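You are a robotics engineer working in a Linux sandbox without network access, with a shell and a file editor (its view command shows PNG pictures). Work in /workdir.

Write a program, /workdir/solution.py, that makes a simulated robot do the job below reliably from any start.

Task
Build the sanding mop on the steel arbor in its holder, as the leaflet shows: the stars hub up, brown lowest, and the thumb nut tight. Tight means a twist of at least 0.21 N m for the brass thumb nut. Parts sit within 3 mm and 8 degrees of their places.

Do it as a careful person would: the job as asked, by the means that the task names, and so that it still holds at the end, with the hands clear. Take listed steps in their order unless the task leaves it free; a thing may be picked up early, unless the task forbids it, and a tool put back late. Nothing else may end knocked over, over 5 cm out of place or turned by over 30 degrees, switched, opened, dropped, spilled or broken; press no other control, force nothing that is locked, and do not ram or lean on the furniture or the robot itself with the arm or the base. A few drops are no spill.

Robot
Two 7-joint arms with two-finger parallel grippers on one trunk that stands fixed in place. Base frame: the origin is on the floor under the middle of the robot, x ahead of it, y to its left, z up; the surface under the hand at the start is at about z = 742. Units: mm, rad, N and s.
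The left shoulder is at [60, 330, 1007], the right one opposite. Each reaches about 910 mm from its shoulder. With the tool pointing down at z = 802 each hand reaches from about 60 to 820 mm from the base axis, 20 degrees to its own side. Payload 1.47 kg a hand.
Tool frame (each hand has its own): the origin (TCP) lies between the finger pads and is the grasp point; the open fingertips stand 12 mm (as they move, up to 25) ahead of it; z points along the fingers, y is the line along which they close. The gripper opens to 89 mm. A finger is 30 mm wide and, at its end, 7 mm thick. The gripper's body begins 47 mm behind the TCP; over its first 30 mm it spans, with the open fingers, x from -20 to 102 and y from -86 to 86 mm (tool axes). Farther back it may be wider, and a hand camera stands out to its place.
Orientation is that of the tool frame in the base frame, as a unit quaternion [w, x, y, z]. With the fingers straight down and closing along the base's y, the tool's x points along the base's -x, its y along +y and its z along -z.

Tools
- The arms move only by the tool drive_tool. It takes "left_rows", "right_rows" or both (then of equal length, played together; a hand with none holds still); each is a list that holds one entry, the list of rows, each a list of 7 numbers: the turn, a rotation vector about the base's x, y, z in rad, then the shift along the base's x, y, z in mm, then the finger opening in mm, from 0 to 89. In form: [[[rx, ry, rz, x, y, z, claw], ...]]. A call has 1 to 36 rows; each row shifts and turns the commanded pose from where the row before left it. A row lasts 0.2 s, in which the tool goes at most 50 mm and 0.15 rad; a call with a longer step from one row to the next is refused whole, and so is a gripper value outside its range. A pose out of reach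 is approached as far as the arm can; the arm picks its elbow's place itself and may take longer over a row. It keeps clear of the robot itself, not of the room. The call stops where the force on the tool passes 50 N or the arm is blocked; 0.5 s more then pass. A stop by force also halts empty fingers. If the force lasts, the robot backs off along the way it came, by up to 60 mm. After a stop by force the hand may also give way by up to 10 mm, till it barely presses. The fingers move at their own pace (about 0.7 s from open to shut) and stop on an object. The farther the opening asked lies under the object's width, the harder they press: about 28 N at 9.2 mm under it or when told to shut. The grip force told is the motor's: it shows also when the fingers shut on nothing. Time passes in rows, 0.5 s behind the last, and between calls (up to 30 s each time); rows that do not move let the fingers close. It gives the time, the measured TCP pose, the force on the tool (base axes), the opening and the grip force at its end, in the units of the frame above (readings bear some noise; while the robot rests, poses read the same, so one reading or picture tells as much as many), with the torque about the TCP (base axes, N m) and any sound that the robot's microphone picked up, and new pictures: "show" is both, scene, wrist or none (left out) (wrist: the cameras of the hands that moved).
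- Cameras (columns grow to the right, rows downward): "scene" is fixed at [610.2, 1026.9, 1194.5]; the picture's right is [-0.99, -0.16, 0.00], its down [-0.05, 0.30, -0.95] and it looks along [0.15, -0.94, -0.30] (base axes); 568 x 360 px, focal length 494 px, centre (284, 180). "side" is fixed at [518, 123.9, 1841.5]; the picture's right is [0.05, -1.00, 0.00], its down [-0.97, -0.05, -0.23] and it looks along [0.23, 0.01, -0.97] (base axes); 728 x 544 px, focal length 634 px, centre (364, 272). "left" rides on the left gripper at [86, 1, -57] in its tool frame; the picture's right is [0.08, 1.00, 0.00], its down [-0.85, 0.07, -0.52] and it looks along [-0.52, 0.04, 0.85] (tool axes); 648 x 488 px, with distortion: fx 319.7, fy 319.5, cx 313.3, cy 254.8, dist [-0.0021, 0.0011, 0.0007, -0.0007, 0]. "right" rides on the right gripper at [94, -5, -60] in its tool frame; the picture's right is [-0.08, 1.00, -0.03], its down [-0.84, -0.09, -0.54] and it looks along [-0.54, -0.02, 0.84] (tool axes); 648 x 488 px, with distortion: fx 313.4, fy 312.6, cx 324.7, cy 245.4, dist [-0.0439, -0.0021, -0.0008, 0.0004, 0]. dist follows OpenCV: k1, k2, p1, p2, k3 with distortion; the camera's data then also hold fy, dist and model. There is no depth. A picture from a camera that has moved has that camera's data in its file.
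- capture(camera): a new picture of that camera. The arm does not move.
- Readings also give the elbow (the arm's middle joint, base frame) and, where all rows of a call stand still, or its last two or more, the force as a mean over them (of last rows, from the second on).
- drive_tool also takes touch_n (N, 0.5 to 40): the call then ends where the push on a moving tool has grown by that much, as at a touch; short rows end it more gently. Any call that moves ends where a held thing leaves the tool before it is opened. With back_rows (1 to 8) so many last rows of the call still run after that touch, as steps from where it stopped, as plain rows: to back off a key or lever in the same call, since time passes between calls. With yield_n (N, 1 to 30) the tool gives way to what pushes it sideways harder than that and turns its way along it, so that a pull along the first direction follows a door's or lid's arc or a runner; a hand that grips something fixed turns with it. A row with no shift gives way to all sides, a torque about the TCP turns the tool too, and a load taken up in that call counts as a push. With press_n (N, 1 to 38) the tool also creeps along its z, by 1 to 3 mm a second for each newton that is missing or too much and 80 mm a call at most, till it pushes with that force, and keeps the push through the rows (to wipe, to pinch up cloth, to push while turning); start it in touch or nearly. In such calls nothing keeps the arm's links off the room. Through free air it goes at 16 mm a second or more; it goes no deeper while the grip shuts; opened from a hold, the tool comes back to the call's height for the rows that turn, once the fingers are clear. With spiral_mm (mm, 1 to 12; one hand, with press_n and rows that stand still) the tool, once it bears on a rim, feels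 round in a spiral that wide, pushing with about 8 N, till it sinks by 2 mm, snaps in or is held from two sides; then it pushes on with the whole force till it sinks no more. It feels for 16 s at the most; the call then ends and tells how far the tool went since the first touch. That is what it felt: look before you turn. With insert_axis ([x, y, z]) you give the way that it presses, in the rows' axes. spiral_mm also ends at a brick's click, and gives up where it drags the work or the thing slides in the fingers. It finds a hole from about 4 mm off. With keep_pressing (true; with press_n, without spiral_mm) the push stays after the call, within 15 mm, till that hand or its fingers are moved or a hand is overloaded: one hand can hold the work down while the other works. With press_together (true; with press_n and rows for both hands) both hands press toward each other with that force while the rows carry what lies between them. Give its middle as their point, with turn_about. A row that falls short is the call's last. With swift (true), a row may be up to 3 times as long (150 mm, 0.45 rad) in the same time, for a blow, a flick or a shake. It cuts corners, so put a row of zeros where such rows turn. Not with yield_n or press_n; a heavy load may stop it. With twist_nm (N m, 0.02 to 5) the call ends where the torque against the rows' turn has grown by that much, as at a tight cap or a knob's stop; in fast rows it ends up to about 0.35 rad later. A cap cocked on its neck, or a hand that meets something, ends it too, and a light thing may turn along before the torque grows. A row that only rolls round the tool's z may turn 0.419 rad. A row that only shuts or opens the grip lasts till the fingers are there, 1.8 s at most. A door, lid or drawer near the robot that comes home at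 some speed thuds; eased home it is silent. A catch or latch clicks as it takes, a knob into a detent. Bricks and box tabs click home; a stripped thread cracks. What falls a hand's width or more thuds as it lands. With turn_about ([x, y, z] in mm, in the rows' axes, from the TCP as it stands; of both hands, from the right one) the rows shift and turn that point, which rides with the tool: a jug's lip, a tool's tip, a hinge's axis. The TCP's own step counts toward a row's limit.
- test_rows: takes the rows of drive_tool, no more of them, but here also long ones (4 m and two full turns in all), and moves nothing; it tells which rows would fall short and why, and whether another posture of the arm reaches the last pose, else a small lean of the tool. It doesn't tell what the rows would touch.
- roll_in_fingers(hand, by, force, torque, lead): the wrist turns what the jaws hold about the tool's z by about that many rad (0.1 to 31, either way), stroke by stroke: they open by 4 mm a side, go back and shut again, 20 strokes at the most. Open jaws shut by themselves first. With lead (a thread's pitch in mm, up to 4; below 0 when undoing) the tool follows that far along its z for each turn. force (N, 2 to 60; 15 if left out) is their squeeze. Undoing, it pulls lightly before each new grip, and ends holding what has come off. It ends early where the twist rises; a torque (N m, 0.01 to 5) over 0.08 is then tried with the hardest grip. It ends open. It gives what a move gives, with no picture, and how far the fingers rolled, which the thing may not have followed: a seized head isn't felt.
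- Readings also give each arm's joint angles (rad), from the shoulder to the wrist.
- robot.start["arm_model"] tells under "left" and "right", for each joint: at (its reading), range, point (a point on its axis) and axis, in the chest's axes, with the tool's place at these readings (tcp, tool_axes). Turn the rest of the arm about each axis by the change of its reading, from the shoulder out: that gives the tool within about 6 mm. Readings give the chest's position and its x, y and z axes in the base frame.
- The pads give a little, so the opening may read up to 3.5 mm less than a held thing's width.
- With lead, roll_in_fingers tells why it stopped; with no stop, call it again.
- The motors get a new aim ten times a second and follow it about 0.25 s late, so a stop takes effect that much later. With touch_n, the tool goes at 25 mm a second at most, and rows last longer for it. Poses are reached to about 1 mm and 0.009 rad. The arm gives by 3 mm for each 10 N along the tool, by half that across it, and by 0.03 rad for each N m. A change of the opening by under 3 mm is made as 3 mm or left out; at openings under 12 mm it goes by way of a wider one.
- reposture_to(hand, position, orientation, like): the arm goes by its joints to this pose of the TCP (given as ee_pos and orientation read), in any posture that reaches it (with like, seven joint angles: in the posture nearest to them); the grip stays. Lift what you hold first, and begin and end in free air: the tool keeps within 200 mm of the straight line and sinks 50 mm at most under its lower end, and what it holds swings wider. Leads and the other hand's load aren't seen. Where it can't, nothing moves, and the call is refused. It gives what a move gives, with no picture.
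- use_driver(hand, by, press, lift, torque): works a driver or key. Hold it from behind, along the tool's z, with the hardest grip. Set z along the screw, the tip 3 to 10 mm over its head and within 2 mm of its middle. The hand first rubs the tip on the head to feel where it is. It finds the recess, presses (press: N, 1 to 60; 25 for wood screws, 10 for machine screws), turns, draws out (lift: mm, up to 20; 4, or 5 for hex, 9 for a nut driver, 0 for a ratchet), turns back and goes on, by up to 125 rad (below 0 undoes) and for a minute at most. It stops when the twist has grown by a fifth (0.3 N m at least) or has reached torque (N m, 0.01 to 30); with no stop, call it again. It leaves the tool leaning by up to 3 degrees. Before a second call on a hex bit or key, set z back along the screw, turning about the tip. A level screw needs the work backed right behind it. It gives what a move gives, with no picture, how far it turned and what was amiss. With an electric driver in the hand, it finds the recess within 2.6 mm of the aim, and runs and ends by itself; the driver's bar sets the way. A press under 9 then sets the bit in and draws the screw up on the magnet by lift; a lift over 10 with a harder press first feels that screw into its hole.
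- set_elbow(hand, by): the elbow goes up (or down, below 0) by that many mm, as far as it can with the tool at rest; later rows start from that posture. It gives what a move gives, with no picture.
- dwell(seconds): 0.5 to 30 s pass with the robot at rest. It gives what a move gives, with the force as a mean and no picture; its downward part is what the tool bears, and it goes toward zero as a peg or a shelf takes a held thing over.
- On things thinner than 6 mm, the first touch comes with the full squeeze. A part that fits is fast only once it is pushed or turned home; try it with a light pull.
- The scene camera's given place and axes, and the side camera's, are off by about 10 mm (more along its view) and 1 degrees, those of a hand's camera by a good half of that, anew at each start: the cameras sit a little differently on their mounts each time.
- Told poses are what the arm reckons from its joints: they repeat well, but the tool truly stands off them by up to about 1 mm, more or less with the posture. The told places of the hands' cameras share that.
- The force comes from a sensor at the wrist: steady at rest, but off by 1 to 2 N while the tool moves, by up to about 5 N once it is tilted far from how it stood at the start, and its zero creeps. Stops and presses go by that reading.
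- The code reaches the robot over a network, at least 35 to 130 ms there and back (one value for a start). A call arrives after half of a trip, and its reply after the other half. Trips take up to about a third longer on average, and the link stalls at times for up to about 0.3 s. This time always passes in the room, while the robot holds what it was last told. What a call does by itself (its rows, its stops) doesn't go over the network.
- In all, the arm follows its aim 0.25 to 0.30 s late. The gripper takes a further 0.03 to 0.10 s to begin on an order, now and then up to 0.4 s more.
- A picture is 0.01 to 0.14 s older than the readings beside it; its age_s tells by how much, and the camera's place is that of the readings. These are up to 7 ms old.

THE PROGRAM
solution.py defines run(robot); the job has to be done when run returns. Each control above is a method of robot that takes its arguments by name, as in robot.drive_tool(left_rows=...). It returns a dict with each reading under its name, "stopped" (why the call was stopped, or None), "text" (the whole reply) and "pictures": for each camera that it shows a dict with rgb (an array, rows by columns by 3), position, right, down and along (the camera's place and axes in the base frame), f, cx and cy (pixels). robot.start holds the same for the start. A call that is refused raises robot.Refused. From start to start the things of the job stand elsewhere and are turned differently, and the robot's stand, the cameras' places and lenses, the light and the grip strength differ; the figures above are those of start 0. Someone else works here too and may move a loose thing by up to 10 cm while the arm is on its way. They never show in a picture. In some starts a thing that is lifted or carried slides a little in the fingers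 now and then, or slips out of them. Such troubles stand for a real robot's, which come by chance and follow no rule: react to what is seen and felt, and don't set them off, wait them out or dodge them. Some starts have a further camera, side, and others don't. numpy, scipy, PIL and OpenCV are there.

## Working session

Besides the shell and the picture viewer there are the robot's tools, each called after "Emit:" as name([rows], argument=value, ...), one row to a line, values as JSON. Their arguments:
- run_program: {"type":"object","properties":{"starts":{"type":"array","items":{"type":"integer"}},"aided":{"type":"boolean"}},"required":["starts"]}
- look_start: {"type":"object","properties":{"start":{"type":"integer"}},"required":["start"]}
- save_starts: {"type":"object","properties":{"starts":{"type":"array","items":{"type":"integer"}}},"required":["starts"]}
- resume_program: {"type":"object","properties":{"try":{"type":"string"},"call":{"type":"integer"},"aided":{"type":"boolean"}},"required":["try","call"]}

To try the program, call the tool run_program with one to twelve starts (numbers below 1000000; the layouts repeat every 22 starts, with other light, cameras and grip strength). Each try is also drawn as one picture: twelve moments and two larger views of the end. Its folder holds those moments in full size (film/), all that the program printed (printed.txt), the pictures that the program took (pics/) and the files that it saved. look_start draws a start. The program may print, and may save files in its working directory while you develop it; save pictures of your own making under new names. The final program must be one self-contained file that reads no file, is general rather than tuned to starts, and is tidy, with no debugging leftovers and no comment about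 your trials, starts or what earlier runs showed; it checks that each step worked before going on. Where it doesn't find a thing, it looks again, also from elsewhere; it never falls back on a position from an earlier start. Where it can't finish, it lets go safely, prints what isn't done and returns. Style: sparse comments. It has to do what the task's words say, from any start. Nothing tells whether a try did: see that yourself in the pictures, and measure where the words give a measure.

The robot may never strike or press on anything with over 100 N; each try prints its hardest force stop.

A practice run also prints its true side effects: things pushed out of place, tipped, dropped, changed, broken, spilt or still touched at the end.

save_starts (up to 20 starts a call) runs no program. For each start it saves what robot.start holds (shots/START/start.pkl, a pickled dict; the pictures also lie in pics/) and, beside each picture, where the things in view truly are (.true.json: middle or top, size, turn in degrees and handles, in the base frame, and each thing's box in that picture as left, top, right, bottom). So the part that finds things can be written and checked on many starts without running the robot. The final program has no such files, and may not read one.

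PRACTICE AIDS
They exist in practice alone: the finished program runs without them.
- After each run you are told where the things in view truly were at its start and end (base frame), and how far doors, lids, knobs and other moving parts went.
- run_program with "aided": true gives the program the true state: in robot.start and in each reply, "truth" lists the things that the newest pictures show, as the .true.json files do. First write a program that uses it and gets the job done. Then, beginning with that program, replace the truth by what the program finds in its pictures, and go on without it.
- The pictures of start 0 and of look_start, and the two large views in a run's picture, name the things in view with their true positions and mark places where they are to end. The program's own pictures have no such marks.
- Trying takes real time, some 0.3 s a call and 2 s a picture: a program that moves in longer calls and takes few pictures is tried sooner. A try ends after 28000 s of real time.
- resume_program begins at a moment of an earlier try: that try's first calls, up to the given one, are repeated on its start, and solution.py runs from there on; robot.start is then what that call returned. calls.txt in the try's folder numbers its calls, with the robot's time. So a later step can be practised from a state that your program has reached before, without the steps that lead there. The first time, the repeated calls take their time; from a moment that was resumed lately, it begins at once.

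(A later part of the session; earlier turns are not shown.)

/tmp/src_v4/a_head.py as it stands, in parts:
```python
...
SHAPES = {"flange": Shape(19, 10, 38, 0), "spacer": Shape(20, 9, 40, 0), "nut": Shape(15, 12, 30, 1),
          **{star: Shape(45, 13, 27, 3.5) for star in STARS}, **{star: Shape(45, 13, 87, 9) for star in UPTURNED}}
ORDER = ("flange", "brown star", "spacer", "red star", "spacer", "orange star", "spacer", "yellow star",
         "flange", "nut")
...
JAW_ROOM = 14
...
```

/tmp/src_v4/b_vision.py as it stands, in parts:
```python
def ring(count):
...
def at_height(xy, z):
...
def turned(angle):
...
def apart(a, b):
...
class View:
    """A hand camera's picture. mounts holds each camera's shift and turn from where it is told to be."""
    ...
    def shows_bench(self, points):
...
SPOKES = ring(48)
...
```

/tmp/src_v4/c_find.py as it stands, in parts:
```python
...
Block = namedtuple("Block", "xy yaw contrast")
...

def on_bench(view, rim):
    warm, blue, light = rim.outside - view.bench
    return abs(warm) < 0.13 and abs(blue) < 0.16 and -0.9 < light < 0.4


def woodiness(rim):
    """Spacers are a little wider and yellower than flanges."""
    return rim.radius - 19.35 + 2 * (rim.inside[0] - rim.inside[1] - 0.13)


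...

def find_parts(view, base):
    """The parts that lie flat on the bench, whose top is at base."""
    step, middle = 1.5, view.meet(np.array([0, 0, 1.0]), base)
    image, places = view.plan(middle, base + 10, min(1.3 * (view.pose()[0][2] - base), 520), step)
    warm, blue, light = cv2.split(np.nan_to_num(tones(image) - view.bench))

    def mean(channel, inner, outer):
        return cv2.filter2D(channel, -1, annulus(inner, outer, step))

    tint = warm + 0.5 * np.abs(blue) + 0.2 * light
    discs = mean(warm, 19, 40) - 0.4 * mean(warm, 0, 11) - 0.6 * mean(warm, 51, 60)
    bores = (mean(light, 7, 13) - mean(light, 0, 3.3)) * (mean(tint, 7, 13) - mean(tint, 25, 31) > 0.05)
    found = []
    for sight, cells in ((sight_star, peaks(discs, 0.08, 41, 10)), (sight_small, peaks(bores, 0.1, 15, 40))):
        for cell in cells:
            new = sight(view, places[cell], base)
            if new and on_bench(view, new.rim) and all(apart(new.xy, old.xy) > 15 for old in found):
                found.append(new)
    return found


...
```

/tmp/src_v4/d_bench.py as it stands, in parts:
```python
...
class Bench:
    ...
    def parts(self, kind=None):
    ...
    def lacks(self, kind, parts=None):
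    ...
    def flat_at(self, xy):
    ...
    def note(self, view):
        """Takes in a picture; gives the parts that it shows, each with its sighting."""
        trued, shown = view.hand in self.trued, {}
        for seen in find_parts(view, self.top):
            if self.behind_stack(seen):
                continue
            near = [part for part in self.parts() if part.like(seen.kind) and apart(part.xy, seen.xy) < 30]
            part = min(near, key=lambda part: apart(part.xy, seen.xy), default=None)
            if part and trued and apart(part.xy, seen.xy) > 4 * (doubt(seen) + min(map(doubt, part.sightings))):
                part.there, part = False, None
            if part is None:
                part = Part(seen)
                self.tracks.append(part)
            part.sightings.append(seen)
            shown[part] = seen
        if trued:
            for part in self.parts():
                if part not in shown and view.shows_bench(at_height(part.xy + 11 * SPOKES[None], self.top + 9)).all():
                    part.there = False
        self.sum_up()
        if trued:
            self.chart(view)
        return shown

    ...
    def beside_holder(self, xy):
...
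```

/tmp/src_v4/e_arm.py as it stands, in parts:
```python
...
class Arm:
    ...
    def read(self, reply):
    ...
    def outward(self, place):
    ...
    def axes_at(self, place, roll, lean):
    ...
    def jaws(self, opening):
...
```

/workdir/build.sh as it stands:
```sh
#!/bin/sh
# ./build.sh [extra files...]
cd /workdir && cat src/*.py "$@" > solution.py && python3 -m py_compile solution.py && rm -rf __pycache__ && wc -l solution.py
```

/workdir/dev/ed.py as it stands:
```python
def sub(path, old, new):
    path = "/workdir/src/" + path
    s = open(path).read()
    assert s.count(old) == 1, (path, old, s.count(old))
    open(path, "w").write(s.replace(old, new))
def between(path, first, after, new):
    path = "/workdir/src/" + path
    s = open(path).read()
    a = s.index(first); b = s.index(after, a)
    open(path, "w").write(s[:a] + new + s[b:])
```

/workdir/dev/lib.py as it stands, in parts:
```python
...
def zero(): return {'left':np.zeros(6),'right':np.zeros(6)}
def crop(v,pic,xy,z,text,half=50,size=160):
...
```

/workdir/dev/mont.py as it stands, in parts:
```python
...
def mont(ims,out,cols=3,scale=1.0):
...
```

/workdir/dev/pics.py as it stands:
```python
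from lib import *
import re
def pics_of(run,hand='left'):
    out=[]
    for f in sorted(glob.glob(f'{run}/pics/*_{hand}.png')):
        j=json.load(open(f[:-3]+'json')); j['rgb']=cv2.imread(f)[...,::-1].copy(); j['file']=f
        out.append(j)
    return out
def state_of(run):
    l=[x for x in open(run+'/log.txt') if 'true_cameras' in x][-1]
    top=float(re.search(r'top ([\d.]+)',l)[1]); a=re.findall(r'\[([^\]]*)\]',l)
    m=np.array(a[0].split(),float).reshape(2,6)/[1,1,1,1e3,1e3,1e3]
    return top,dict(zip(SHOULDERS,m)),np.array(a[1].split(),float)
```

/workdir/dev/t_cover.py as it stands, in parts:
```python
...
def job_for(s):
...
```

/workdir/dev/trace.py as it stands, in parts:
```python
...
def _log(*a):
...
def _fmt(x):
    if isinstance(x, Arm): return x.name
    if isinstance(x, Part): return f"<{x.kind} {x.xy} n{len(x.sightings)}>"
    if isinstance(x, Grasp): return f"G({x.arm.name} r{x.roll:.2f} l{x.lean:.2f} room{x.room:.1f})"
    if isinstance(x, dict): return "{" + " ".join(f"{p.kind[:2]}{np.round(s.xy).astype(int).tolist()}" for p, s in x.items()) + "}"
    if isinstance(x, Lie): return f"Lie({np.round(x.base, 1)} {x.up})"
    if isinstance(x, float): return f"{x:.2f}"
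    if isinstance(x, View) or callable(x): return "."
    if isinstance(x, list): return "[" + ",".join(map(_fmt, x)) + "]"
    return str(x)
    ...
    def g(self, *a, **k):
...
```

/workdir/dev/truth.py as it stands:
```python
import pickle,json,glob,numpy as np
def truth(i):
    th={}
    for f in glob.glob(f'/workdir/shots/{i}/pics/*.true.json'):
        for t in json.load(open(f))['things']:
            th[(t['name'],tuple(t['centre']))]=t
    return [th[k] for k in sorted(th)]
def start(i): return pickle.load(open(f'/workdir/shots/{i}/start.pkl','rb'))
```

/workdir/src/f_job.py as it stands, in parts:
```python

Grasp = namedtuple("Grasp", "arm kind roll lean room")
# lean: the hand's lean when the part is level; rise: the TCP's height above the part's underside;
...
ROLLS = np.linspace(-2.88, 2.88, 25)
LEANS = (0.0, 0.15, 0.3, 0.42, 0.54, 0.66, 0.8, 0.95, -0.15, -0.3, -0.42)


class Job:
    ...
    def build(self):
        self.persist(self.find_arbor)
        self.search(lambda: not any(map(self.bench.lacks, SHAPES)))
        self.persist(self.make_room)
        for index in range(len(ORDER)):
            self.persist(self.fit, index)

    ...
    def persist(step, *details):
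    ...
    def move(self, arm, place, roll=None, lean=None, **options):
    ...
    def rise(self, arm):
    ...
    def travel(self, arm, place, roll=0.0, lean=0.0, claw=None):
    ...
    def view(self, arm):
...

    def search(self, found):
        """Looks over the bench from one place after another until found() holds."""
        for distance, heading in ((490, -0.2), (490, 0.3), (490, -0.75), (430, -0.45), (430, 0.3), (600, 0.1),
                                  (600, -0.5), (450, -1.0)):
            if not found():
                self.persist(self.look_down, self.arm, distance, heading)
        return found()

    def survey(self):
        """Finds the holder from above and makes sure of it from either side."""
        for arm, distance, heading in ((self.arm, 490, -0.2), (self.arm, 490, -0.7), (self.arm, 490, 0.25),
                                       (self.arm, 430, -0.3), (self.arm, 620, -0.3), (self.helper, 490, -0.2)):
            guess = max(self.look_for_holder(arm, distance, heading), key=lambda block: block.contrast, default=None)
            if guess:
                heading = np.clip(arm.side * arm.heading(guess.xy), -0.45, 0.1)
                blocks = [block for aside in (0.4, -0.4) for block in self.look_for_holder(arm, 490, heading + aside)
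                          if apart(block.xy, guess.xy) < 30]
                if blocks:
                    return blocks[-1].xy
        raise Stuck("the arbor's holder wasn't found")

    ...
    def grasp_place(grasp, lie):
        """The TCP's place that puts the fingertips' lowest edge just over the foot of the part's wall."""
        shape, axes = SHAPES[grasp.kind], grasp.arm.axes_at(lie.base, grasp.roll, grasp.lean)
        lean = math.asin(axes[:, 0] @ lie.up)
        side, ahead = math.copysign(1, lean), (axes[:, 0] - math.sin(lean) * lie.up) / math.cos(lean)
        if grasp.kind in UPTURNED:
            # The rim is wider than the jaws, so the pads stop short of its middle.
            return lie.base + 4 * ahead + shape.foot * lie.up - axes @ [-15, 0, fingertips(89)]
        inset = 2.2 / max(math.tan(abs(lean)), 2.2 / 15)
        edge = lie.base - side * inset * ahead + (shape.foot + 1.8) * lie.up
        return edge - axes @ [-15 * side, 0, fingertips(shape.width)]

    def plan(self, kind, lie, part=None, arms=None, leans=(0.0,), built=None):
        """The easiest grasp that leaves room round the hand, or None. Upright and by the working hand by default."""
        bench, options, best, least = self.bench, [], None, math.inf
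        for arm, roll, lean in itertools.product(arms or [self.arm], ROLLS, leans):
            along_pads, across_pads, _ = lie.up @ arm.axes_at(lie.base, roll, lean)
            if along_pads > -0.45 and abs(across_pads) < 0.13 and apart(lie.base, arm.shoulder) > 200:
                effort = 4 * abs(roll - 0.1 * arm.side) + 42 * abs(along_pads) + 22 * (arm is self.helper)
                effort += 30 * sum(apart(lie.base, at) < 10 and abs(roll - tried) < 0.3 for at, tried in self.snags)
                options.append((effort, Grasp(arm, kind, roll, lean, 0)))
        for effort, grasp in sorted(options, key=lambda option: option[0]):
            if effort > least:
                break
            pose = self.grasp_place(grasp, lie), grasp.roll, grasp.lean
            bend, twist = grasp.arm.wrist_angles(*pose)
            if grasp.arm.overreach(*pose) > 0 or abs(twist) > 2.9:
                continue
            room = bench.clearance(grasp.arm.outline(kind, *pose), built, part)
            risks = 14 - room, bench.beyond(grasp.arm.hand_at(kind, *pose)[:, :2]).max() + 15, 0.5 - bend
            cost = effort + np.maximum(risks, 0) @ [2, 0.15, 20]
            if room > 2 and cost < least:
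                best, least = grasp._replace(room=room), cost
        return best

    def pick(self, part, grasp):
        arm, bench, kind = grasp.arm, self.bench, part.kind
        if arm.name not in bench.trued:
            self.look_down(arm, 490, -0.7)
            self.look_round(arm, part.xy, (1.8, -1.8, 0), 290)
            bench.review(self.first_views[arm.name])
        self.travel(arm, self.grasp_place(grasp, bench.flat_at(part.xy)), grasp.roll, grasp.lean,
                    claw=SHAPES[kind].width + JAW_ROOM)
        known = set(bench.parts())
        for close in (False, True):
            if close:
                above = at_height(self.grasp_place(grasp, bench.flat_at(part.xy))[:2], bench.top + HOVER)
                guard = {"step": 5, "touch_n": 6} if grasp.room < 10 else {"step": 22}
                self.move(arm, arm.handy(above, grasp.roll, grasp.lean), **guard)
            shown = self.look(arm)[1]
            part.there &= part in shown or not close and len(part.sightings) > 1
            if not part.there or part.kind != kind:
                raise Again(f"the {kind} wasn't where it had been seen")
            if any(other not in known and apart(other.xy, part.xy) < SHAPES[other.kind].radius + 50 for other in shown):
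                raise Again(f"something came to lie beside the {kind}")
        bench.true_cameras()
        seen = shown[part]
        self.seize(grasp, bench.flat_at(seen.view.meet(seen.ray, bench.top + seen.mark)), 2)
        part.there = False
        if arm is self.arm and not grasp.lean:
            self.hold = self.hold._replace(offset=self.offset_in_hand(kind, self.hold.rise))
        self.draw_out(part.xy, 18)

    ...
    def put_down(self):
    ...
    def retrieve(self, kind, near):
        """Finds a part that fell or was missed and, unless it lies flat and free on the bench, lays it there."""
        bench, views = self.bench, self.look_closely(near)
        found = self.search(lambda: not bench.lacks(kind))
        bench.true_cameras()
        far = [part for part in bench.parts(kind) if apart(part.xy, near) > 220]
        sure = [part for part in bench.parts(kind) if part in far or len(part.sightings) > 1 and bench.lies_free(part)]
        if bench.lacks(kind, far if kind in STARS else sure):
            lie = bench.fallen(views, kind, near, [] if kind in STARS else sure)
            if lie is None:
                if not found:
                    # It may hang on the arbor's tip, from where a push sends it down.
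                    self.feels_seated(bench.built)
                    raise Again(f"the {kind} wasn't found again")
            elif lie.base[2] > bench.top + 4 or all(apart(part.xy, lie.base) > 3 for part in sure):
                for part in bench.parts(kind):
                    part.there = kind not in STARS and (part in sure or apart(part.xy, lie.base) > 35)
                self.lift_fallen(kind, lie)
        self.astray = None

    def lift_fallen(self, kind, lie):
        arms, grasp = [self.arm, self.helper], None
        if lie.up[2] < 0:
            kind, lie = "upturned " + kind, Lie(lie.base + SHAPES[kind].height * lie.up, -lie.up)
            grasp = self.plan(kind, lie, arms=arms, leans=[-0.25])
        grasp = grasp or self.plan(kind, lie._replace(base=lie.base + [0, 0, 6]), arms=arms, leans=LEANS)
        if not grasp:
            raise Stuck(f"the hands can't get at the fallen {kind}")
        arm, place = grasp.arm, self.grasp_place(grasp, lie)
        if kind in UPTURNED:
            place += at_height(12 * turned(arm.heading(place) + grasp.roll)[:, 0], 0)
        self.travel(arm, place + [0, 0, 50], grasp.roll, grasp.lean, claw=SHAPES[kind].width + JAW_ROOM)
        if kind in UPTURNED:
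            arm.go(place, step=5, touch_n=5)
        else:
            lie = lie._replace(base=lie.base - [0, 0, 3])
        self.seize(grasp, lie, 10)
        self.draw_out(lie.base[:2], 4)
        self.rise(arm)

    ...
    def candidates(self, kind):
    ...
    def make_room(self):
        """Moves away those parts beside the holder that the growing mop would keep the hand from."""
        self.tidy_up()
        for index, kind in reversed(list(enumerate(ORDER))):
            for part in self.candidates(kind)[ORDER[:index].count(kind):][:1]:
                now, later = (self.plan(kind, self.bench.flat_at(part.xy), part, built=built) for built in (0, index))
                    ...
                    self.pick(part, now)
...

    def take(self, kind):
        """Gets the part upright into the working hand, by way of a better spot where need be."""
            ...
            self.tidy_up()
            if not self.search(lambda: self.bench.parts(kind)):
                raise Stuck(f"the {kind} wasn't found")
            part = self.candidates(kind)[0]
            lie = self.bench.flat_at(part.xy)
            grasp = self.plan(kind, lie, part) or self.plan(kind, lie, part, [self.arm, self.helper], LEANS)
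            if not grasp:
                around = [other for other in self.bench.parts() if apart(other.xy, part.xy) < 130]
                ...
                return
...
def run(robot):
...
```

View /tmp/m.png

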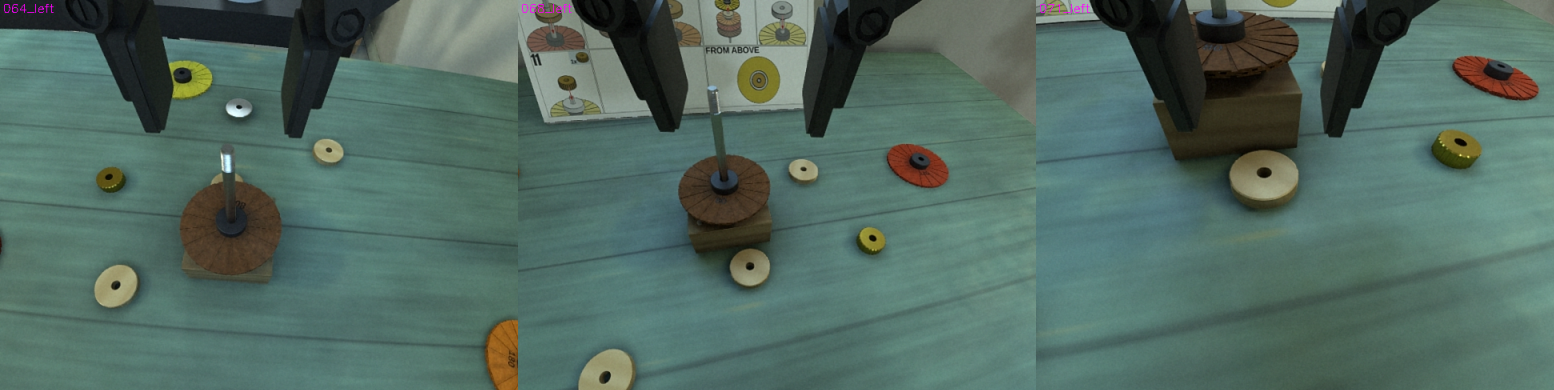

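```bash
cd /workdir/dev; cat > t_cover2.py <<'E'
from t_cover import *
from multiprocessing import Pool
def one(a):
    arbor,yaw,kind,built=a
    j=job_for(12); b=j.bench; b.arbor=np.array(arbor,float); b.holder=Block(b.arbor,yaw,1); b.built=built
    out=[]
    for dx in np.arange(100,-101,-10):
        line=''
        for dy in np.arange(100,-101,-10):
            q=np.abs(np.array([dx,dy])@turned(yaw))-40
            if np.linalg.norm(np.maximum(q,0))<SHAPES[kind].radius: line+=' '; continue
            lie=b.flat_at(b.arbor+[dx,dy]); g=j.plan(kind,lie) or j.plan(kind,lie,None,[j.arm,j.helper],LEANS)
            line+='X' if not g else 'R' if g.arm is j.helper else '.' if not g.lean else '-' if g.lean<0 else str(int(g.lean*10))
        out.append(line)
    return out
if __name__=='__main__':
    A=[([658,364],0,'spacer',4),([658,364],0,'nut',9),([575,300],0,'spacer',6),([575,300],0,'nut',9),([580,80],0,'flange',8),([735,248],-.15,'flange',8)]
    for l in zip(*Pool(6).map(one,A)): print(' | '.join(l))
E
time python3 t_cover2.py
```

```text
11................... | 11.......XXX......... | ..................... | .........---......... | .........---........1 | 3336XXXXXXXXXXXXXXX54
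..................... | ......XXXXXXXX9...... | ..................... | ......---------...... | ......---------...... | 354XXXXXXXXXXXXXXXX94
........XXXXX........ | ....---XXXXXXX---.... | ........-----........ | ....-------------.... | ....------XXX----.... | 439XXXXXXXXXXXXXXXX66
......--XXXXX--...... | ...--XXXXXXXXXX---... | ......---------...... | ...---------------... | ...-------XXXXX---... | 6689XXXXXXXXXXXXXXXX5
.....-XXXXXXXXX-..... | ..---XXXXXXXXXX----.. | .....---XXXXX---..... | ..-----XXXXXXX-----.. | ..------XXXXXXXR---.. | 4589XX    XXXXXXXXXX9
....-           -.... | ..---           ---.. | ....-           -.... | ..---           ---.. | ..---           ---.. | 3599X           XX996
...--           --... | .----           ----. | ...--           --... | .----           ----. | .----           ----. | ---XX            X996
...--           --... | .---X           X---. | ...--           --... | .---9           8---. | .----           R---. | .--XX            X985
..--X           X--.. | .---X           X---. | ..--9           9--.. | .---X           X---. | .---9           R---. | .--9X            X9--
..--X           9--.. | ----X           X---. | ..--9           X--.. | .---X           X---- | ----X           X---- | ----X            X---
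..--X           9--.. | ----9           9---- | ..--9           R--.. | ----9           R---- | ----9           R---- | ----X           X----
..--9           X--.. | ----9           X---- | ..--X           R--.. | .---X           X---- | ----9           R---- | ---9            X----
..--X           8--.. | .---X           X---. | ..--8           9--.. | .---X           X---. | .---X           X---. | .---            X---.
...--           --... | .---9           9---. | ...--           9-... | .---9           9---. | .----           ----. | .---            ----.
...--           --... | .----           ----. | ...--           --... | .----           ----. | .----           ----. | .---            ----.
....-           -.... | ..---           ---.. | ....-           -.... | ..---           ---.. | ..---           ---.. | ..---           ---..
.....-8-XXXXX---..... | ..------XXXXXR-----.. | .....---XRRRR---..... | ..-----XXXRXX------.. | ..-----RRXRRX------.. | ..-----XXXX    ----..
......-----XR--...... | ...--------XR-----... | ......--RR-----...... | ...-----RR--------... | ...---------------... | ...-------XR------...
........-----........ | ....-------------.... | ........-----........ | ....-------------.... | ....-------------.... | ....-------------....
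..................... | ......---------...... | ..................... | ......---------...... | ......---------...... | ......---------......
..................... | .........---......... | ..................... | .........-.-......... | ..........-.......... | .........---.........
real	2m14.779s
user	4m19.284s
sys	0m0.169s
```

```bash
cd /workdir/dev; python3 - <<'E'
from ed import *
sub('f_job.py','''Grasp = namedtuple("Grasp", "arm kind roll lean room")''','''# shift: how far the fingers stand off the part's middle, to the camera's side.
Grasp = namedtuple("Grasp", "arm kind roll lean shift room")''')
sub('f_job.py','''lie.base - side * inset * ahead +''','''lie.base + (grasp.shift - side * inset) * ahead +''')
between('f_job.py','''    def plan(self''','''        for effort, grasp in sorted''','''    def plan(self, kind, lie, part=None, arms=None, leans=(0.0,), shifts=(0,), built=None):
        """The easiest grasp that leaves room round the hand, or None. Upright and by the working hand by default."""
        bench, options, best, least = self.bench, [], None, math.inf
        for arm, roll, lean, shift in itertools.product(arms or [self.arm], ROLLS, leans, shifts):
            along_pads, across_pads, _ = lie.up @ arm.axes_at(lie.base, roll, lean)
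            if shift and not 6 + SHAPES[kind].foot - SHAPES[kind].height < shift * along_pads < 0.1:
                continue
            if along_pads > -0.45 and abs(across_pads) < 0.13 and apart(lie.base, arm.shoulder) > 200:
                effort = 4 * abs(roll - 0.1 * arm.side) + 42 * abs(along_pads) + 22 * (arm is self.helper) + 3 * shift
                effort += 30 * sum(apart(lie.base, at) < 10 and abs(roll - tried) < 0.3 for at, tried in self.snags)
                options.append((effort, Grasp(arm, kind, roll, lean, shift, 0)))
''')
sub('f_job.py','''    def pick(self, part, grasp):''','''    def any_grasp(self, kind, lie, part=None):
        return self.plan(kind, lie, part) or self.plan(kind, lie, part, [self.arm, self.helper], LEANS, (0, 9))

    def pick(self, part, grasp):''')
sub('f_job.py','''and not grasp.lean:''','''and not grasp.lean and not grasp.shift:''')
sub('f_job.py','''            lie = self.bench.flat_at(part.xy)
            grasp = self.plan(kind, lie, part) or self.plan(kind, lie, part, [self.arm, self.helper], LEANS)
''','''            grasp = self.any_grasp(kind, self.bench.flat_at(part.xy), part)
''')
E
sed -i 's/g=j.plan(kind,lie) or .*/g=j.any_grasp(kind,lie)/; s/.X. if not g else /"X" if not g else "s" if g.shift else /' t_cover2.py; time python3 t_cover2.py
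```

```text
11................... | 11.......sss......... | ..................... | .........---......... | .........---........1 | 3336XXXXXXXXXXXXXXX54
..................... | ......ssXXXXsss...... | ..................... | ......---------...... | ......---------...... | 354XXXXXXXXXXXXXXXX94
........sssss........ | ....---XXXXXXs---.... | ........-----........ | ....-------------.... | ....------sss----.... | 439XXXXXXXXXXXXXXXX66
......--XXXXs--...... | ...--ssXXXXXXXs---... | ......---------...... | ...---------------... | ...-------sXXss---... | 6689XXXXXXXXXXXXXXXX5
.....-ssXXXXXss-..... | ..---sXXXXXXXXX----.. | .....---sssss---..... | ..-----sssssss-----.. | ..------ssXXXXss---.. | 4589XX    XXXXXXXXXX9
....-           -.... | ..---           ---.. | ....-           -.... | ..---           ---.. | ..---           ---.. | 3599X           XX996
...--           --... | .----           ----. | ...--           --... | .----           ----. | .----           ----. | ---sX            X996
...--           --... | .---s           s---. | ...--           --... | .---s           s---. | .----           s---. | .--sX            X985
..--s           s--.. | .---s           s---. | ..--s           9--.. | .---s           s---. | .---9           s---. | .--9X            X9--
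..--s           9--.. | ----s           s---. | ..--9           X--.. | .---s           s---- | ----s           s---- | ----s            s---
..--s           9--.. | ----9           9---- | ..--9           s--.. | ----9           s---- | ----9           s---- | ----s           s----
..--s           s--.. | ----9           s---- | ..--X           s--.. | .---s           s---- | ----9           s---- | ---s            s----
..--s           8--.. | .---s           s---. | ..--8           9--.. | .---s           s---. | .---s           s---. | .---            s---.
...--           --... | .---9           9---. | ...--           9-... | .---9           9---. | .----           ----. | .---            ----.
...--           --... | .----           ----. | ...--           --... | .----           ----. | .----           ----. | .---            ----.
....-           -.... | ..---           ---.. | ....-           -.... | ..---           ---.. | ..---           ---.. | ..---           ---..
.....-8-sXXXs---..... | ..------ssXXXs-----.. | .....---sRRRs---..... | ..-----sXXRss------.. | ..-----Rsssss------.. | ..-----ssXX    ----..
......-----ss--...... | ...--------ss-----... | ......--ss-----...... | ...-----sR--------... | ...---------------... | ...-------ss------...
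........-----........ | ....-------------.... | ........-----........ | ....-------------.... | ....-------------.... | ....-------------....
..................... | ......---------...... | ..................... | ......---------...... | ......---------...... | ......---------......
..................... | .........---......... | ..................... | .........-.-......... | ..........-.......... | .........---.........
real	2m14.787s
user	4m23.743s
sys	0m0.136s
```

```bash
cd /workdir/dev; cat t_det.py data.py | cut -c1-200; nproc
```

```text
from lib import *
miss=[];false=[];n=0;F={};t0=time.time();nv=0
for name,p,T,tr in allviews():
    if any(w in name for w in ('grip','held','low ','on ','rolled')) and 'hover' not in name and 'close' not in name: continue
    v=View(p,'left',zero()); S=find_parts(v,T); nv+=1
    tr=[t for t in tr if kind_of(t)]
    for s in S:
        m=[t for t in tr if apart(t['centre'],s.xy)<28 and kind_of(t)==s.kind]
        if not m: false.append(crop(v,p,s.xy,T+10,name+'\n'+s.kind))
        else: F.setdefault(s.kind,[]).append([s.bore.radius,s.bore.cover,s.rim.radius,s.rim.cover,apart(s.rim.xy,s.bore.xy),*(s.rim.inside-s.rim.outside),s.rim.inside@[1,-1,0],(s.bore.inside-s.rim.ins
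    for t in tr:
        if t['foot_top_z'][0]>T+2: continue
        xy=np.array(t['centre'][:2]);px=v.project(at_height(xy+SPOKES*(t['size'][0]/2+5),T+5))
        if np.linalg.norm(v.slant(xy,T))<1.1 and (px>0).all() and (px<[647,487]).all():
            n+=1
            if not any(apart(s.xy,xy)<28 and s.kind==kind_of(t) for s in S): miss.append(crop(v,p,xy,T+10,name+'\n'+kind_of(t),t['size'][0]/2+25,120))
print(nv,n,len(miss),len(false),time.time()-t0)
for k in F: print(k,len(F[k])); print(np.percentile(F[k],[0,2,50,98,100],axis=0))
mont(miss[:150],'/tmp/miss.png',15); mont(false[:60],'/tmp/false.png',10)
import pickle,glob,json,os,numpy as np,cv2
from truth import *
def runlog(d):
    L=pickle.load(open(d+'/log.pkl','rb'))
    for e in L:
        e['pic']['rgb']=cv2.imdecode(e['pic']['rgb'],1)
        yield e
RUNS=sorted(glob.glob('/workdir/runs/00[67]_*'))
def table_of(d): return truth(int(d.split('start')[1]))[0]['foot_top_z'][0]
def allviews(starts=True,cams=('left','right')):
    for d in RUNS:
        T=table_of(d)
        for k,e in enumerate(runlog(d)): yield f"{d.split('_')[-1]}/{k} {e['tag']}",e['pic'],T,e['truth']
    if starts:
      for i in sorted(int(x) for x in os.listdir('/workdir/shots')):
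        s=start(i);T=truth(i)[0]['foot_top_z'][0]
        for c in cams: yield f'shot{i} {c}',s['pictures'][c],T,json.load(open(f'/workdir/shots/{i}/pics/000_{c}.true.json'))['things']
def proj(p,X):
    d=np.array(X,float)-p['position'];x=d@p['right']/(d@p['along']);y=d@p['down']/(d@p['along'])
    k1,k2,p1,p2,_=p.get('dist',[0]*5);r=x*x+y*y;s=1+k1*r+k2*r*r
    return np.stack([p['cx']+p['f']*(x*s+2*p1*x*y+p2*(r+2*x*x)),p['cy']+p.get('fy',p['f'])*(y*s+p1*(r+2*y*y)+2*p2*x*y)],-1)
2
```

```bash
cd /workdir/dev; cat > t_onb.py <<'E'
from pics import *
import lib,pickle
from multiprocessing import Pool
cv2.setNumThreads(1)
def one(run):
    out=[]
    old=on_bench
    for p in pics_of(run):
        v=View(p,'left',zero()); lib.on_bench=lambda *a:True
        for s in find_parts(v,742):
            z=742+s.mark
            fr=v.shows_bench(at_height(s.rim.xy+(s.rim.radius+12)*SPOKES[None],z)).mean()
            o=old(v,s.rim)
            out.append((run[8:],p['file'][-12:-9],s.kind,o,fr,None if o and fr>0.3 else crop(v,p,s.xy,z,f"{run[-4:]}/{p['file'][-12:-9]}\n{s.kind[:6]} {fr:.2f}",s.rim.radius+25,110)))
    return out
if __name__=='__main__':
    R=sum(Pool(2).map(one,sorted(glob.glob('../runs/02[89]_*'))),[])
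    pickle.dump(R,open('/tmp/onb.pkl','wb'))
    print(len(R),sum(r[3] for r in R),sum(not r[3] and r[4]>0.3 for r in R),sum(r[3] and r[4]<=0.3 for r in R))
    mont([r[5] for r in sorted([r for r in R if not r[3]],key=lambda r:-r[4])[:42]],'/tmp/m.png',14)
E
time python3 t_onb.py
```

```text
4556 4474 36 7
real	2m16.846s
user	4m14.807s
sys	0m5.300s
```

View /tmp/m.png

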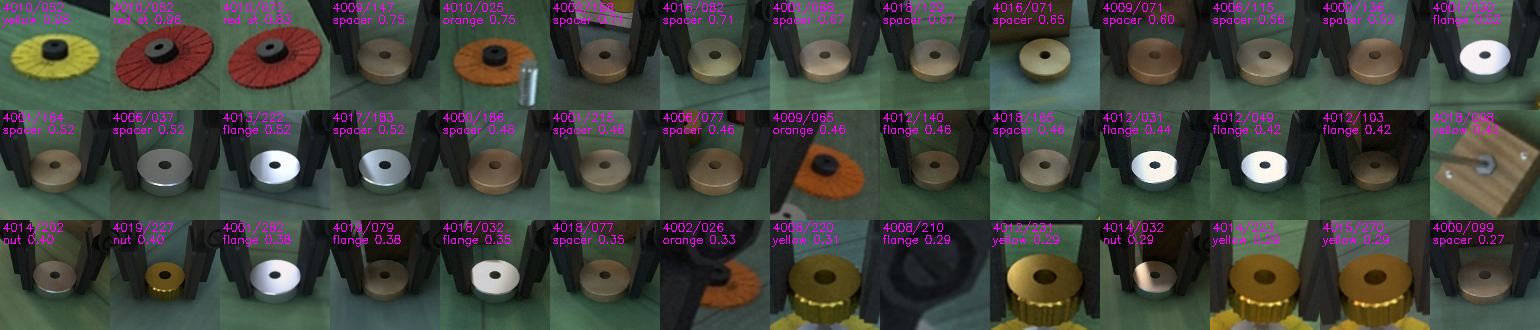

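```bash
cd /workdir/dev; python3 - <<'E'
from ed import *
between('c_find.py','def on_bench','def woodiness','''def on_bench(view, rim, z):
    warm, blue, light = rim.outside - view.bench
    return (abs(warm) < 0.13 and abs(blue) < 0.16 and -0.9 < light < 0.4
            or view.shows_bench(at_height(rim.xy + (rim.radius + 12) * SPOKES[None], z)).mean() > 0.45)


''')
sub('c_find.py','''def find_parts(view, base):
    """The parts that lie flat on the bench, whose top is at base."""''','''def find_parts(view, base, expected):
    """The parts that lie flat on the bench, whose top is at base. At expected places, any surround will do."""''')
sub('c_find.py','''            if new and on_bench(view, new.rim) and all(apart(new.xy, old.xy) > 15 for old in found):
                found.append(new)
''','''            if new is None or any(apart(new.xy, old.xy) < 15 for old in found):
                continue
            if any(apart(new.xy, xy) < 5 for xy in expected) or on_bench(view, new.rim, base + new.mark):
                found.append(new)
''')
sub('d_bench.py','''find_parts(view, self.top):''','''find_parts(view, self.top, [part.xy for part in self.parts() if len(part.sightings) > 1]):''')
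sub('f_job.py','''        self.search(lambda: not any(map(self.bench.lacks, SHAPES)))
''','')
between('f_job.py','    def search(self','    def survey','''    def search(self, *kinds):
        """Looks over the bench from one place after another, and last round the holder, until none is lacking."""
        def lacking():
            return any(map(self.bench.lacks, kinds))

        for distance, heading in ((490, -0.2), (490, 0.3), (490, -0.75), (430, -0.45), (430, 0.3), (600, 0.1),
                                  (600, -0.5), (450, -1.0)):
            if lacking():
                self.persist(self.look_down, self.arm, distance, heading)
        if lacking():
            self.persist(self.look_closely, self.bench.arbor)
        return not lacking()

''')
sub('f_job.py','''self.search(lambda: not bench.lacks(kind))''','''self.search(kind)''')
sub('f_job.py','''            if not self.search(lambda: self.bench.parts(kind)):''','''            if not self.search(kind) and not self.bench.parts(kind):''')
between('f_job.py','''        for index, kind in reversed(list(enumerate(ORDER))):''','''    def take(''','''        self.search(*ORDER)
        for index, kind in reversed(list(enumerate(ORDER))):
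            for part in self.candidates(kind)[ORDER[:index].count(kind):][:1]:
                if self.bench.beside_holder(part.xy) < 80:
                    lie = self.bench.flat_at(part.xy)
                    now, later = self.any_grasp(kind, lie, part), self.plan(kind, lie, part, built=index)
                    if now and (later.room if later else 0) < min(7, now.room - 2):
                        self.pick(part, now)
                        self.put_down()

''')
sub('f_job.py','''        grasp = grasp or self.plan(kind, lie._replace(base=lie.base + [0, 0, 6]), arms=arms, leans=LEANS)
''','''        grasp = grasp or self.plan(kind, lie._replace(base=lie.base + [0, 0, 6]), None, arms, LEANS, SHIFTS)
''')
sub('f_job.py','''LEANS, (0, 9))''','''LEANS, SHIFTS)''')
sub('f_job.py','''-0.15, -0.3, -0.42)
''','''-0.15, -0.3, -0.42)
SHIFTS = (0, 9)
''')
E
sed -i 's/l{x.lean:.2f} room/l{x.lean:.2f} s{x.shift} room/' trace.py
cat > hug.py <<'E'


# ---- practice: lay the last small parts against the holder, and fetch them only when they are due ----
def _hug(self):
    b = self.bench; self.search(*ORDER)
    rng = np.random.default_rng(int(abs(self.robot.start["left_ee_pos"][0]) * 10))
    normals = sorted(ring(4) @ turned(b.holder.yaw).T, key=lambda n: n @ self.arm.outward(b.arbor)[:2])
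    for kind, n in zip(rng.permutation(["nut", "flange", "spacer"]), normals):
        part = self.candidates(str(kind))[0]
        spot = b.arbor + n * (40 + SHAPES[kind].radius + rng.uniform(2.5, 7)) + np.array([-n[1], n[0]]) * rng.uniform(-22, 22)
        try:
            self.take(str(kind))
            g = self.plan(str(kind), b.flat_at(spot))
            if not g: _log("HUG none", kind); continue
            place = self.grasp_place(g, b.flat_at(spot))
            self.travel(g.arm, place, g.roll, 0); self.move(g.arm, place + [0, 0, 1], step=5, touch_n=6)
            self.hold = None; g.arm.jaws(SHAPES[kind].width + JAW_ROOM); self.rise(g.arm)
            _log("HUG", kind, np.round(spot - b.arbor))
        except Again as e:
            _log("HUG failed", e)
    Job.candidates = lambda self, kind: sorted(self.bench.parts(kind), key=lambda part: apart(part.xy, self.bench.arbor) < 80)
Job.make_room = _hug
Job.tighten = lambda self: None
E
cd ..; ./build.sh dev/trace.py dev/hug.py; awk 'length>120' src/*.py
```

```text
1326 solution.py
```

Emit:
run_program(starts=[12,13,3,8], aided=true)

```text
start 12: the program ran to its end; ended at 402 s after 258 calls; force stops 0; side effects: none; picture: runs/031_start12/film.png
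truly, at the start (base frame, mm): metal flange middle [458.0, 355.0, 739.0], turned 109.0 degrees; brown sanding star middle [660.0, 562.0, 740.0], turned -92.0 degrees; wooden spacer middle [590.0, 353.0, 738.0], turned -137.0 degrees; red sanding star middle [698.0, 82.0, 740.0], turned -99.0 degrees; wooden spacer middle [711.0, 258.0, 738.0], turned 157.0 degrees; orange sanding star middle [768.0, 665.0, 740.0], turned -25.0 degrees; wooden spacer middle [523.0, 480.0, 738.0], turned -111.0 degrees; yellow sanding star middle [397.0, 263.0, 740.0], turned -99.0 degrees; metal flange middle [707.0, 450.0, 739.0], turned 103.0 degrees; brass thumb nut middle [592.0, 216.0, 740.0], turned 107.0 degrees; steel arbor middle [658.0, 365.0, 815.0], turned -91.0 degrees
truly, at the end (base frame, mm): metal flange middle [658.0, 364.0, 782.0], turned 109.0 degrees; brown sanding star middle [658.0, 364.0, 793.0], turned -107.0 degrees; wooden spacer middle [658.0, 365.0, 826.0], turned 73.0 degrees; red sanding star middle [658.0, 365.0, 815.0], turned -71.0 degrees; wooden spacer middle [658.0, 364.0, 848.0], turned 180.0 degrees; orange sanding star middle [658.0, 364.0, 837.0], turned 11.0 degrees; wooden spacer middle [658.0, 365.0, 804.0], turned -136.0 degrees; yellow sanding star middle [658.0, 364.0, 858.0], turned -84.0 degrees; metal flange middle [658.0, 364.0, 870.0], turned 175.0 degrees; brass thumb nut middle [658.0, 364.0, 889.0], turned 123.0 degrees; steel arbor middle [658.0, 364.0, 815.0], turned -91.0 degrees
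The mop is built and its nut is tight.

start 13: the program ran to its end; ended at 395 s after 273 calls; force stops 0; side effects: none; picture: runs/031_start13/film.png
truly, at the start (base frame, mm): metal flange middle [516.0, 365.0, 751.0], turned -146.0 degrees; brown sanding star middle [688.0, 524.0, 753.0], turned -35.0 degrees; wooden spacer middle [386.0, 275.0, 751.0], turned 8.0 degrees; red sanding star middle [556.0, 516.0, 753.0], turned 105.0 degrees; wooden spacer middle [665.0, 340.0, 751.0], turned -89.0 degrees; orange sanding star middle [594.0, 102.0, 753.0], turned 52.0 degrees; wooden spacer middle [723.0, 395.0, 751.0], turned 15.0 degrees; yellow sanding star middle [441.0, 104.0, 753.0], turned 51.0 degrees; metal flange middle [462.0, 218.0, 751.0], turned -17.0 degrees; brass thumb nut middle [664.0, 198.0, 752.0], turned 126.0 degrees; steel arbor middle [572.0, 299.0, 827.0], turned -90.0 degrees
truly, at the end (base frame, mm): metal flange middle [572.0, 299.0, 882.0], turned 78.0 degrees; brown sanding star middle [572.0, 299.0, 805.0], turned -51.0 degrees; wooden spacer middle [572.0, 299.0, 816.0], turned 13.0 degrees; red sanding star middle [572.0, 299.0, 827.0], turned 81.0 degrees; wooden spacer middle [572.0, 299.0, 838.0], turned -93.0 degrees; orange sanding star middle [572.0, 299.0, 849.0], turned 72.0 degrees; wooden spacer middle [572.0, 299.0, 860.0], turned -119.0 degrees; yellow sanding star middle [572.0, 299.0, 871.0], turned 78.0 degrees; metal flange middle [571.0, 299.0, 794.0], turned -7.0 degrees; brass thumb nut middle [572.0, 299.0, 901.0], turned 153.0 degrees; steel arbor middle [572.0, 299.0, 827.0], turned -90.0 degrees
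Trying again: the spacer slipped out of the fingers.
Trying again: the red star slid in the fingers.
Trying again: the orange star slid in the fingers.
The mop is built and its nut is tight.

start 3: the program ran to its end; ended at 346 s after 229 calls; force stops 0; side effects: none; picture: runs/031_start3/film.png
truly, at the start (base frame, mm): metal flange middle [564.0, 27.0, 748.0], turned 162.0 degrees; brown sanding star middle [500.0, 525.0, 750.0], turned -25.0 degrees; wooden spacer middle [419.0, 319.0, 748.0], turned -101.0 degrees; red sanding star middle [661.0, 623.0, 750.0], turned 138.0 degrees; wooden spacer middle [616.0, 469.0, 748.0], turned 77.0 degrees; orange sanding star middle [447.0, 87.0, 750.0], turned -82.0 degrees; wooden spacer middle [649.0, 387.0, 748.0], turned -75.0 degrees; yellow sanding star middle [627.0, 138.0, 750.0], turned 28.0 degrees; metal flange middle [425.0, 431.0, 748.0], turned 137.0 degrees; brass thumb nut middle [472.0, 213.0, 749.0], turned -29.0 degrees; steel arbor middle [578.0, 280.0, 824.0], turned -91.0 degrees
truly, at the end (base frame, mm): metal flange middle [578.0, 280.0, 791.0], turned -166.0 degrees; brown sanding star middle [578.0, 280.0, 802.0], turned -49.0 degrees; wooden spacer middle [578.0, 280.0, 835.0], turned -112.0 degrees; red sanding star middle [578.0, 280.0, 824.0], turned 104.0 degrees; wooden spacer middle [578.0, 280.0, 813.0], turned 60.0 degrees; orange sanding star middle [578.0, 280.0, 846.0], turned -54.0 degrees; wooden spacer middle [578.0, 280.0, 857.0], turned 57.0 degrees; yellow sanding star middle [578.0, 280.0, 868.0], turned 41.0 degrees; metal flange middle [578.0, 280.0, 879.0], turned 116.0 degrees; brass thumb nut middle [578.0, 280.0, 898.0],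 turned -21.0 degrees; steel arbor middle [578.0, 280.0, 824.0], turned -90.0 degrees
The mop is built and its nut is tight.

start 8: the program ran to its end; ended at 411 s after 263 calls; force stops 0; side effects: none; picture: runs/031_start8/film.png
truly, at the start (base frame, mm): metal flange middle [453.0, 442.0, 748.0], turned 64.0 degrees; brown sanding star middle [734.0, 547.0, 749.0], turned 111.0 degrees; wooden spacer middle [697.0, 387.0, 747.0], turned -90.0 degrees; red sanding star middle [353.0, 179.0, 749.0], turned -137.0 degrees; wooden spacer middle [694.0, 311.0, 747.0], turned 66.0 degrees; orange sanding star middle [669.0, 87.0, 749.0], turned 152.0 degrees; wooden spacer middle [647.0, 254.0, 747.0], turned -33.0 degrees; yellow sanding star middle [541.0, 146.0, 749.0], turned -118.0 degrees; metal flange middle [429.0, 151.0, 748.0], turned -73.0 degrees; brass thumb nut middle [359.0, 301.0, 749.0], turned 155.0 degrees; steel arbor middle [580.0, 294.0, 824.0], turned -92.0 degrees
truly, at the end (base frame, mm): metal flange middle [580.0, 293.0, 879.0], turned 43.0 degrees; brown sanding star middle [580.0, 294.0, 802.0], turned 63.0 degrees; wooden spacer middle [580.0, 293.0, 835.0], turned -154.0 degrees; red sanding star middle [580.0, 293.0, 824.0], turned -109.0 degrees; wooden spacer middle [580.0, 293.0, 813.0], turned 70.0 degrees; orange sanding star middle [580.0, 293.0, 846.0], turned 169.0 degrees; wooden spacer middle [580.0, 294.0, 856.0], turned 43.0 degrees; yellow sanding star middle [580.0, 294.0, 867.0], turned -101.0 degrees; metal flange middle [580.0, 293.0, 791.0], turned -42.0 degrees; brass thumb nut middle [580.0, 294.0, 898.0], turned 159.0 degrees; steel arbor middle [580.0, 294.0, 824.0],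 turned -92.0 degrees
Trying again: the red star slid in the fingers.
Trying again: the spacer slipped out of the fingers.
The mop is built and its nut is tight.
```

```bash
cd /workdir; for s in 12 13 3 8; do echo "== $s"; grep -e HUG -e '> seize' runs/031_start$s/log.txt | grep -v 'l0.00 s0' | cut -c1-100; done; grep -A14 -m1 'seize.* s9' runs/031_start13/log.txt | cut -c1-150
```

```text
== 12
HUG none nut
  > seize G(left r2.88 l-0.15 s0 room6.6) Lie([589.7 352.9 733.4] [0. 0. 1.]) 2 (wall 45)
HUG none spacer
HUG flange [-17.  66.]
   > seize G(left r0.00 l0.42 s0 room78.0) Lie([768.2 664.9 733.9] [0. 0. 1.]) 2 (wall 209)
   > seize G(left r-1.68 l0.95 s0 room6.7) Lie([640.7 429.9 733.9] [0. 0. 1.]) 2 (wall 323)
== 13
HUG none spacer
HUG none nut
HUG failed the nut slipped out of the fingers
   > seize G(left r2.16 l-0.30 s0 room15.4) Lie([516.  365.5 745.8] [0. 0. 1.]) 2 (wall 342)
== 3
HUG none nut
HUG spacer [ 3. 66.]
HUG none flange
   > seize G(left r-1.68 l0.95 s0 room8.4) Lie([579.8 345.5 742.6] [0. 0. 1.]) 2 (wall 224)
== 8
HUG none flange
HUG spacer [ 0. 65.]
HUG none nut
   > seize G(left r-1.68 l0.95 s0 room9.5) Lie([580.3 358.3 742.5] [0. 0. 1.]) 2 (wall 245)
```

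```bash
cd /workdir/dev; python3 - <<'E'
s=open('hug.py').read()
s=s.replace('''            g = self.plan(str(kind), b.flat_at(spot))
            if not g: _log("HUG none", kind); continue
''','''            g = Grasp(self.arm, str(kind), float(np.clip(math.remainder(math.atan2(n[1], n[0]) - self.arm.heading(spot), 2 * math.pi), -2.95, 2.95)), 0.0, 0, 0)
''').replace('g.arm.jaws(SHAPES[kind].width + JAW_ROOM)','g.arm.jaws(SHAPES[kind].width + 6)').replace('rng.uniform(2.5, 7)','rng.uniform(2, 5) + 2 * (kind == "nut")')
open('hug.py','w').write(s)
E
cd ..; ./build.sh dev/trace.py dev/hug.py
```

```text
1325 solution.py
```

Emit:
run_program(starts=[12,16,3,10], aided=true)

```text
start 12: the program ran to its end; ended at 464 s after 281 calls; force stops 0; side effects: none; picture: runs/032_start12/film.png
truly, at the start (base frame, mm): metal flange middle [458.0, 355.0, 739.0], turned 109.0 degrees; brown sanding star middle [660.0, 562.0, 740.0], turned -92.0 degrees; wooden spacer middle [590.0, 353.0, 738.0], turned -137.0 degrees; red sanding star middle [698.0, 82.0, 740.0], turned -99.0 degrees; wooden spacer middle [711.0, 258.0, 738.0], turned 157.0 degrees; orange sanding star middle [768.0, 665.0, 740.0], turned -25.0 degrees; wooden spacer middle [523.0, 480.0, 738.0], turned -111.0 degrees; yellow sanding star middle [397.0, 263.0, 740.0], turned -99.0 degrees; metal flange middle [707.0, 450.0, 739.0], turned 103.0 degrees; brass thumb nut middle [592.0, 216.0, 740.0], turned 107.0 degrees; steel arbor middle [658.0, 365.0, 815.0], turned -91.0 degrees
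truly, at the end (base frame, mm): metal flange middle [659.0, 365.0, 782.0], turned 108.0 degrees; brown sanding star middle [658.0, 365.0, 793.0], turned -108.0 degrees; wooden spacer middle [659.0, 364.0, 826.0], turned 74.0 degrees; red sanding star middle [659.0, 365.0, 815.0], turned -73.0 degrees; wooden spacer middle [659.0, 365.0, 848.0], turned -88.0 degrees; orange sanding star middle [659.0, 364.0, 837.0], turned 14.0 degrees; wooden spacer middle [658.0, 364.0, 804.0], turned -137.0 degrees; yellow sanding star middle [659.0, 365.0, 858.0], turned -82.0 degrees; metal flange middle [659.0, 365.0, 870.0], turned 10.0 degrees; brass thumb nut middle [659.0, 364.0, 889.0], turned 167.0 degrees; steel arbor middle [659.0, 364.0, 815.0], turned -91.0 degrees
Trying again: the spacer slipped out of the fingers.
The mop is built and its nut is tight.

start 16: the program ran to its end; ended at 460 s after 273 calls; force stops 0; side effects: none; picture: runs/032_start16/film.png
truly, at the start (base frame, mm): metal flange middle [573.0, 462.0, 743.0], turned -67.0 degrees; brown sanding star middle [507.0, 59.0, 745.0], turned -147.0 degrees; wooden spacer middle [679.0, 335.0, 743.0], turned -173.0 degrees; red sanding star middle [716.0, 199.0, 745.0], turned 44.0 degrees; wooden spacer middle [701.0, 432.0, 743.0], turned -133.0 degrees; orange sanding star middle [645.0, 598.0, 745.0], turned 76.0 degrees; wooden spacer middle [424.0, 380.0, 743.0], turned -61.0 degrees; yellow sanding star middle [472.0, 507.0, 745.0], turned -95.0 degrees; metal flange middle [488.0, 243.0, 743.0], turned -160.0 degrees; brass thumb nut middle [421.0, 254.0, 744.0], turned -141.0 degrees; steel arbor middle [578.0, 327.0, 819.0], turned -83.0 degrees
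truly, at the end (base frame, mm): metal flange middle [578.0, 326.0, 786.0], turned -76.0 degrees; brown sanding star middle [578.0, 326.0, 798.0], turned -111.0 degrees; wooden spacer middle [578.0, 326.0, 852.0], turned -166.0 degrees; red sanding star middle [578.0, 326.0, 820.0], turned 97.0 degrees; wooden spacer middle [578.0, 326.0, 809.0], turned 174.0 degrees; orange sanding star middle [578.0, 326.0, 841.0], turned 50.0 degrees; wooden spacer middle [578.0, 326.0, 830.0], turned -70.0 degrees; yellow sanding star middle [578.0, 326.0, 863.0], turned -119.0 degrees; metal flange middle [578.0, 326.0, 875.0], turned -151.0 degrees; brass thumb nut middle [578.0, 326.0, 894.0], turned -122.0 degrees; steel arbor middle [578.0, 326.0, 819.0], turned -83.0 degrees
Trying again: the fingers didn't get a true hold of the flange.
The mop is built and its nut is tight.

start 3: the program ran to its end; ended at 453 s after 273 calls; force stops 0; side effects: none; picture: runs/032_start3/film.png
truly, at the start (base frame, mm): metal flange middle [564.0, 27.0, 748.0], turned 162.0 degrees; brown sanding star middle [500.0, 525.0, 750.0], turned -25.0 degrees; wooden spacer middle [419.0, 319.0, 748.0], turned -101.0 degrees; red sanding star middle [661.0, 623.0, 750.0], turned 138.0 degrees; wooden spacer middle [616.0, 469.0, 748.0], turned 77.0 degrees; orange sanding star middle [447.0, 87.0, 750.0], turned -82.0 degrees; wooden spacer middle [649.0, 387.0, 748.0], turned -75.0 degrees; yellow sanding star middle [627.0, 138.0, 750.0], turned 28.0 degrees; metal flange middle [425.0, 431.0, 748.0], turned 137.0 degrees; brass thumb nut middle [472.0, 213.0, 749.0], turned -29.0 degrees; steel arbor middle [578.0, 280.0, 824.0], turned -91.0 degrees
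truly, at the end (base frame, mm): metal flange middle [578.0, 280.0, 791.0], turned -170.0 degrees; brown sanding star middle [578.0, 280.0, 802.0], turned -52.0 degrees; wooden spacer middle [578.0, 280.0, 835.0], turned -114.0 degrees; red sanding star middle [578.0, 280.0, 824.0], turned 104.0 degrees; wooden spacer middle [578.0, 280.0, 813.0], turned 59.0 degrees; orange sanding star middle [578.0, 280.0, 846.0], turned -55.0 degrees; wooden spacer middle [578.0, 280.0, 857.0], turned 58.0 degrees; yellow sanding star middle [578.0, 280.0, 868.0], turned 42.0 degrees; metal flange middle [578.0, 280.0, 879.0], turned 26.0 degrees; brass thumb nut middle [578.0, 280.0, 898.0], turned -153.0 degrees; steel arbor middle [578.0, 280.0, 824.0], turned -90.0 degrees
The mop is built and its nut is tight.

start 10: the program ran to its end; ended at 455 s after 274 calls; force stops 0; side effects: none; picture: runs/032_start10/film.png
truly, at the start (base frame, mm): metal flange middle [600.0, 154.0, 749.0], turned 100.0 degrees; brown sanding star middle [648.0, 388.0, 750.0], turned 20.0 degrees; wooden spacer middle [424.0, 95.0, 748.0], turned 146.0 degrees; red sanding star middle [405.0, 320.0, 750.0], turned -178.0 degrees; wooden spacer middle [711.0, -75.0, 748.0], turned -47.0 degrees; orange sanding star middle [559.0, -130.0, 750.0], turned 15.0 degrees; wooden spacer middle [371.0, 19.0, 748.0], turned 131.0 degrees; yellow sanding star middle [689.0, 23.0, 750.0], turned 96.0 degrees; metal flange middle [676.0, 128.0, 749.0], turned -167.0 degrees; brass thumb nut middle [453.0, -56.0, 750.0], turned 25.0 degrees; steel arbor middle [568.0, 84.0, 825.0], turned -88.0 degrees
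truly, at the end (base frame, mm): metal flange middle [568.0, 84.0, 880.0], turned -5.0 degrees; brown sanding star middle [569.0, 84.0, 803.0], turned -11.0 degrees; wooden spacer middle [568.0, 85.0, 857.0], turned -77.0 degrees; red sanding star middle [568.0, 84.0, 825.0], turned 161.0 degrees; wooden spacer middle [568.0, 85.0, 836.0], turned 0.0 degrees; orange sanding star middle [568.0, 85.0, 847.0], turned 31.0 degrees; wooden spacer middle [568.0, 84.0, 814.0], turned 146.0 degrees; yellow sanding star middle [568.0, 84.0, 868.0], turned 113.0 degrees; metal flange middle [568.0, 84.0, 792.0], turned 110.0 degrees; brass thumb nut middle [568.0, 84.0, 899.0], turned 44.0 degrees
The mop is built and its nut is tight.
```

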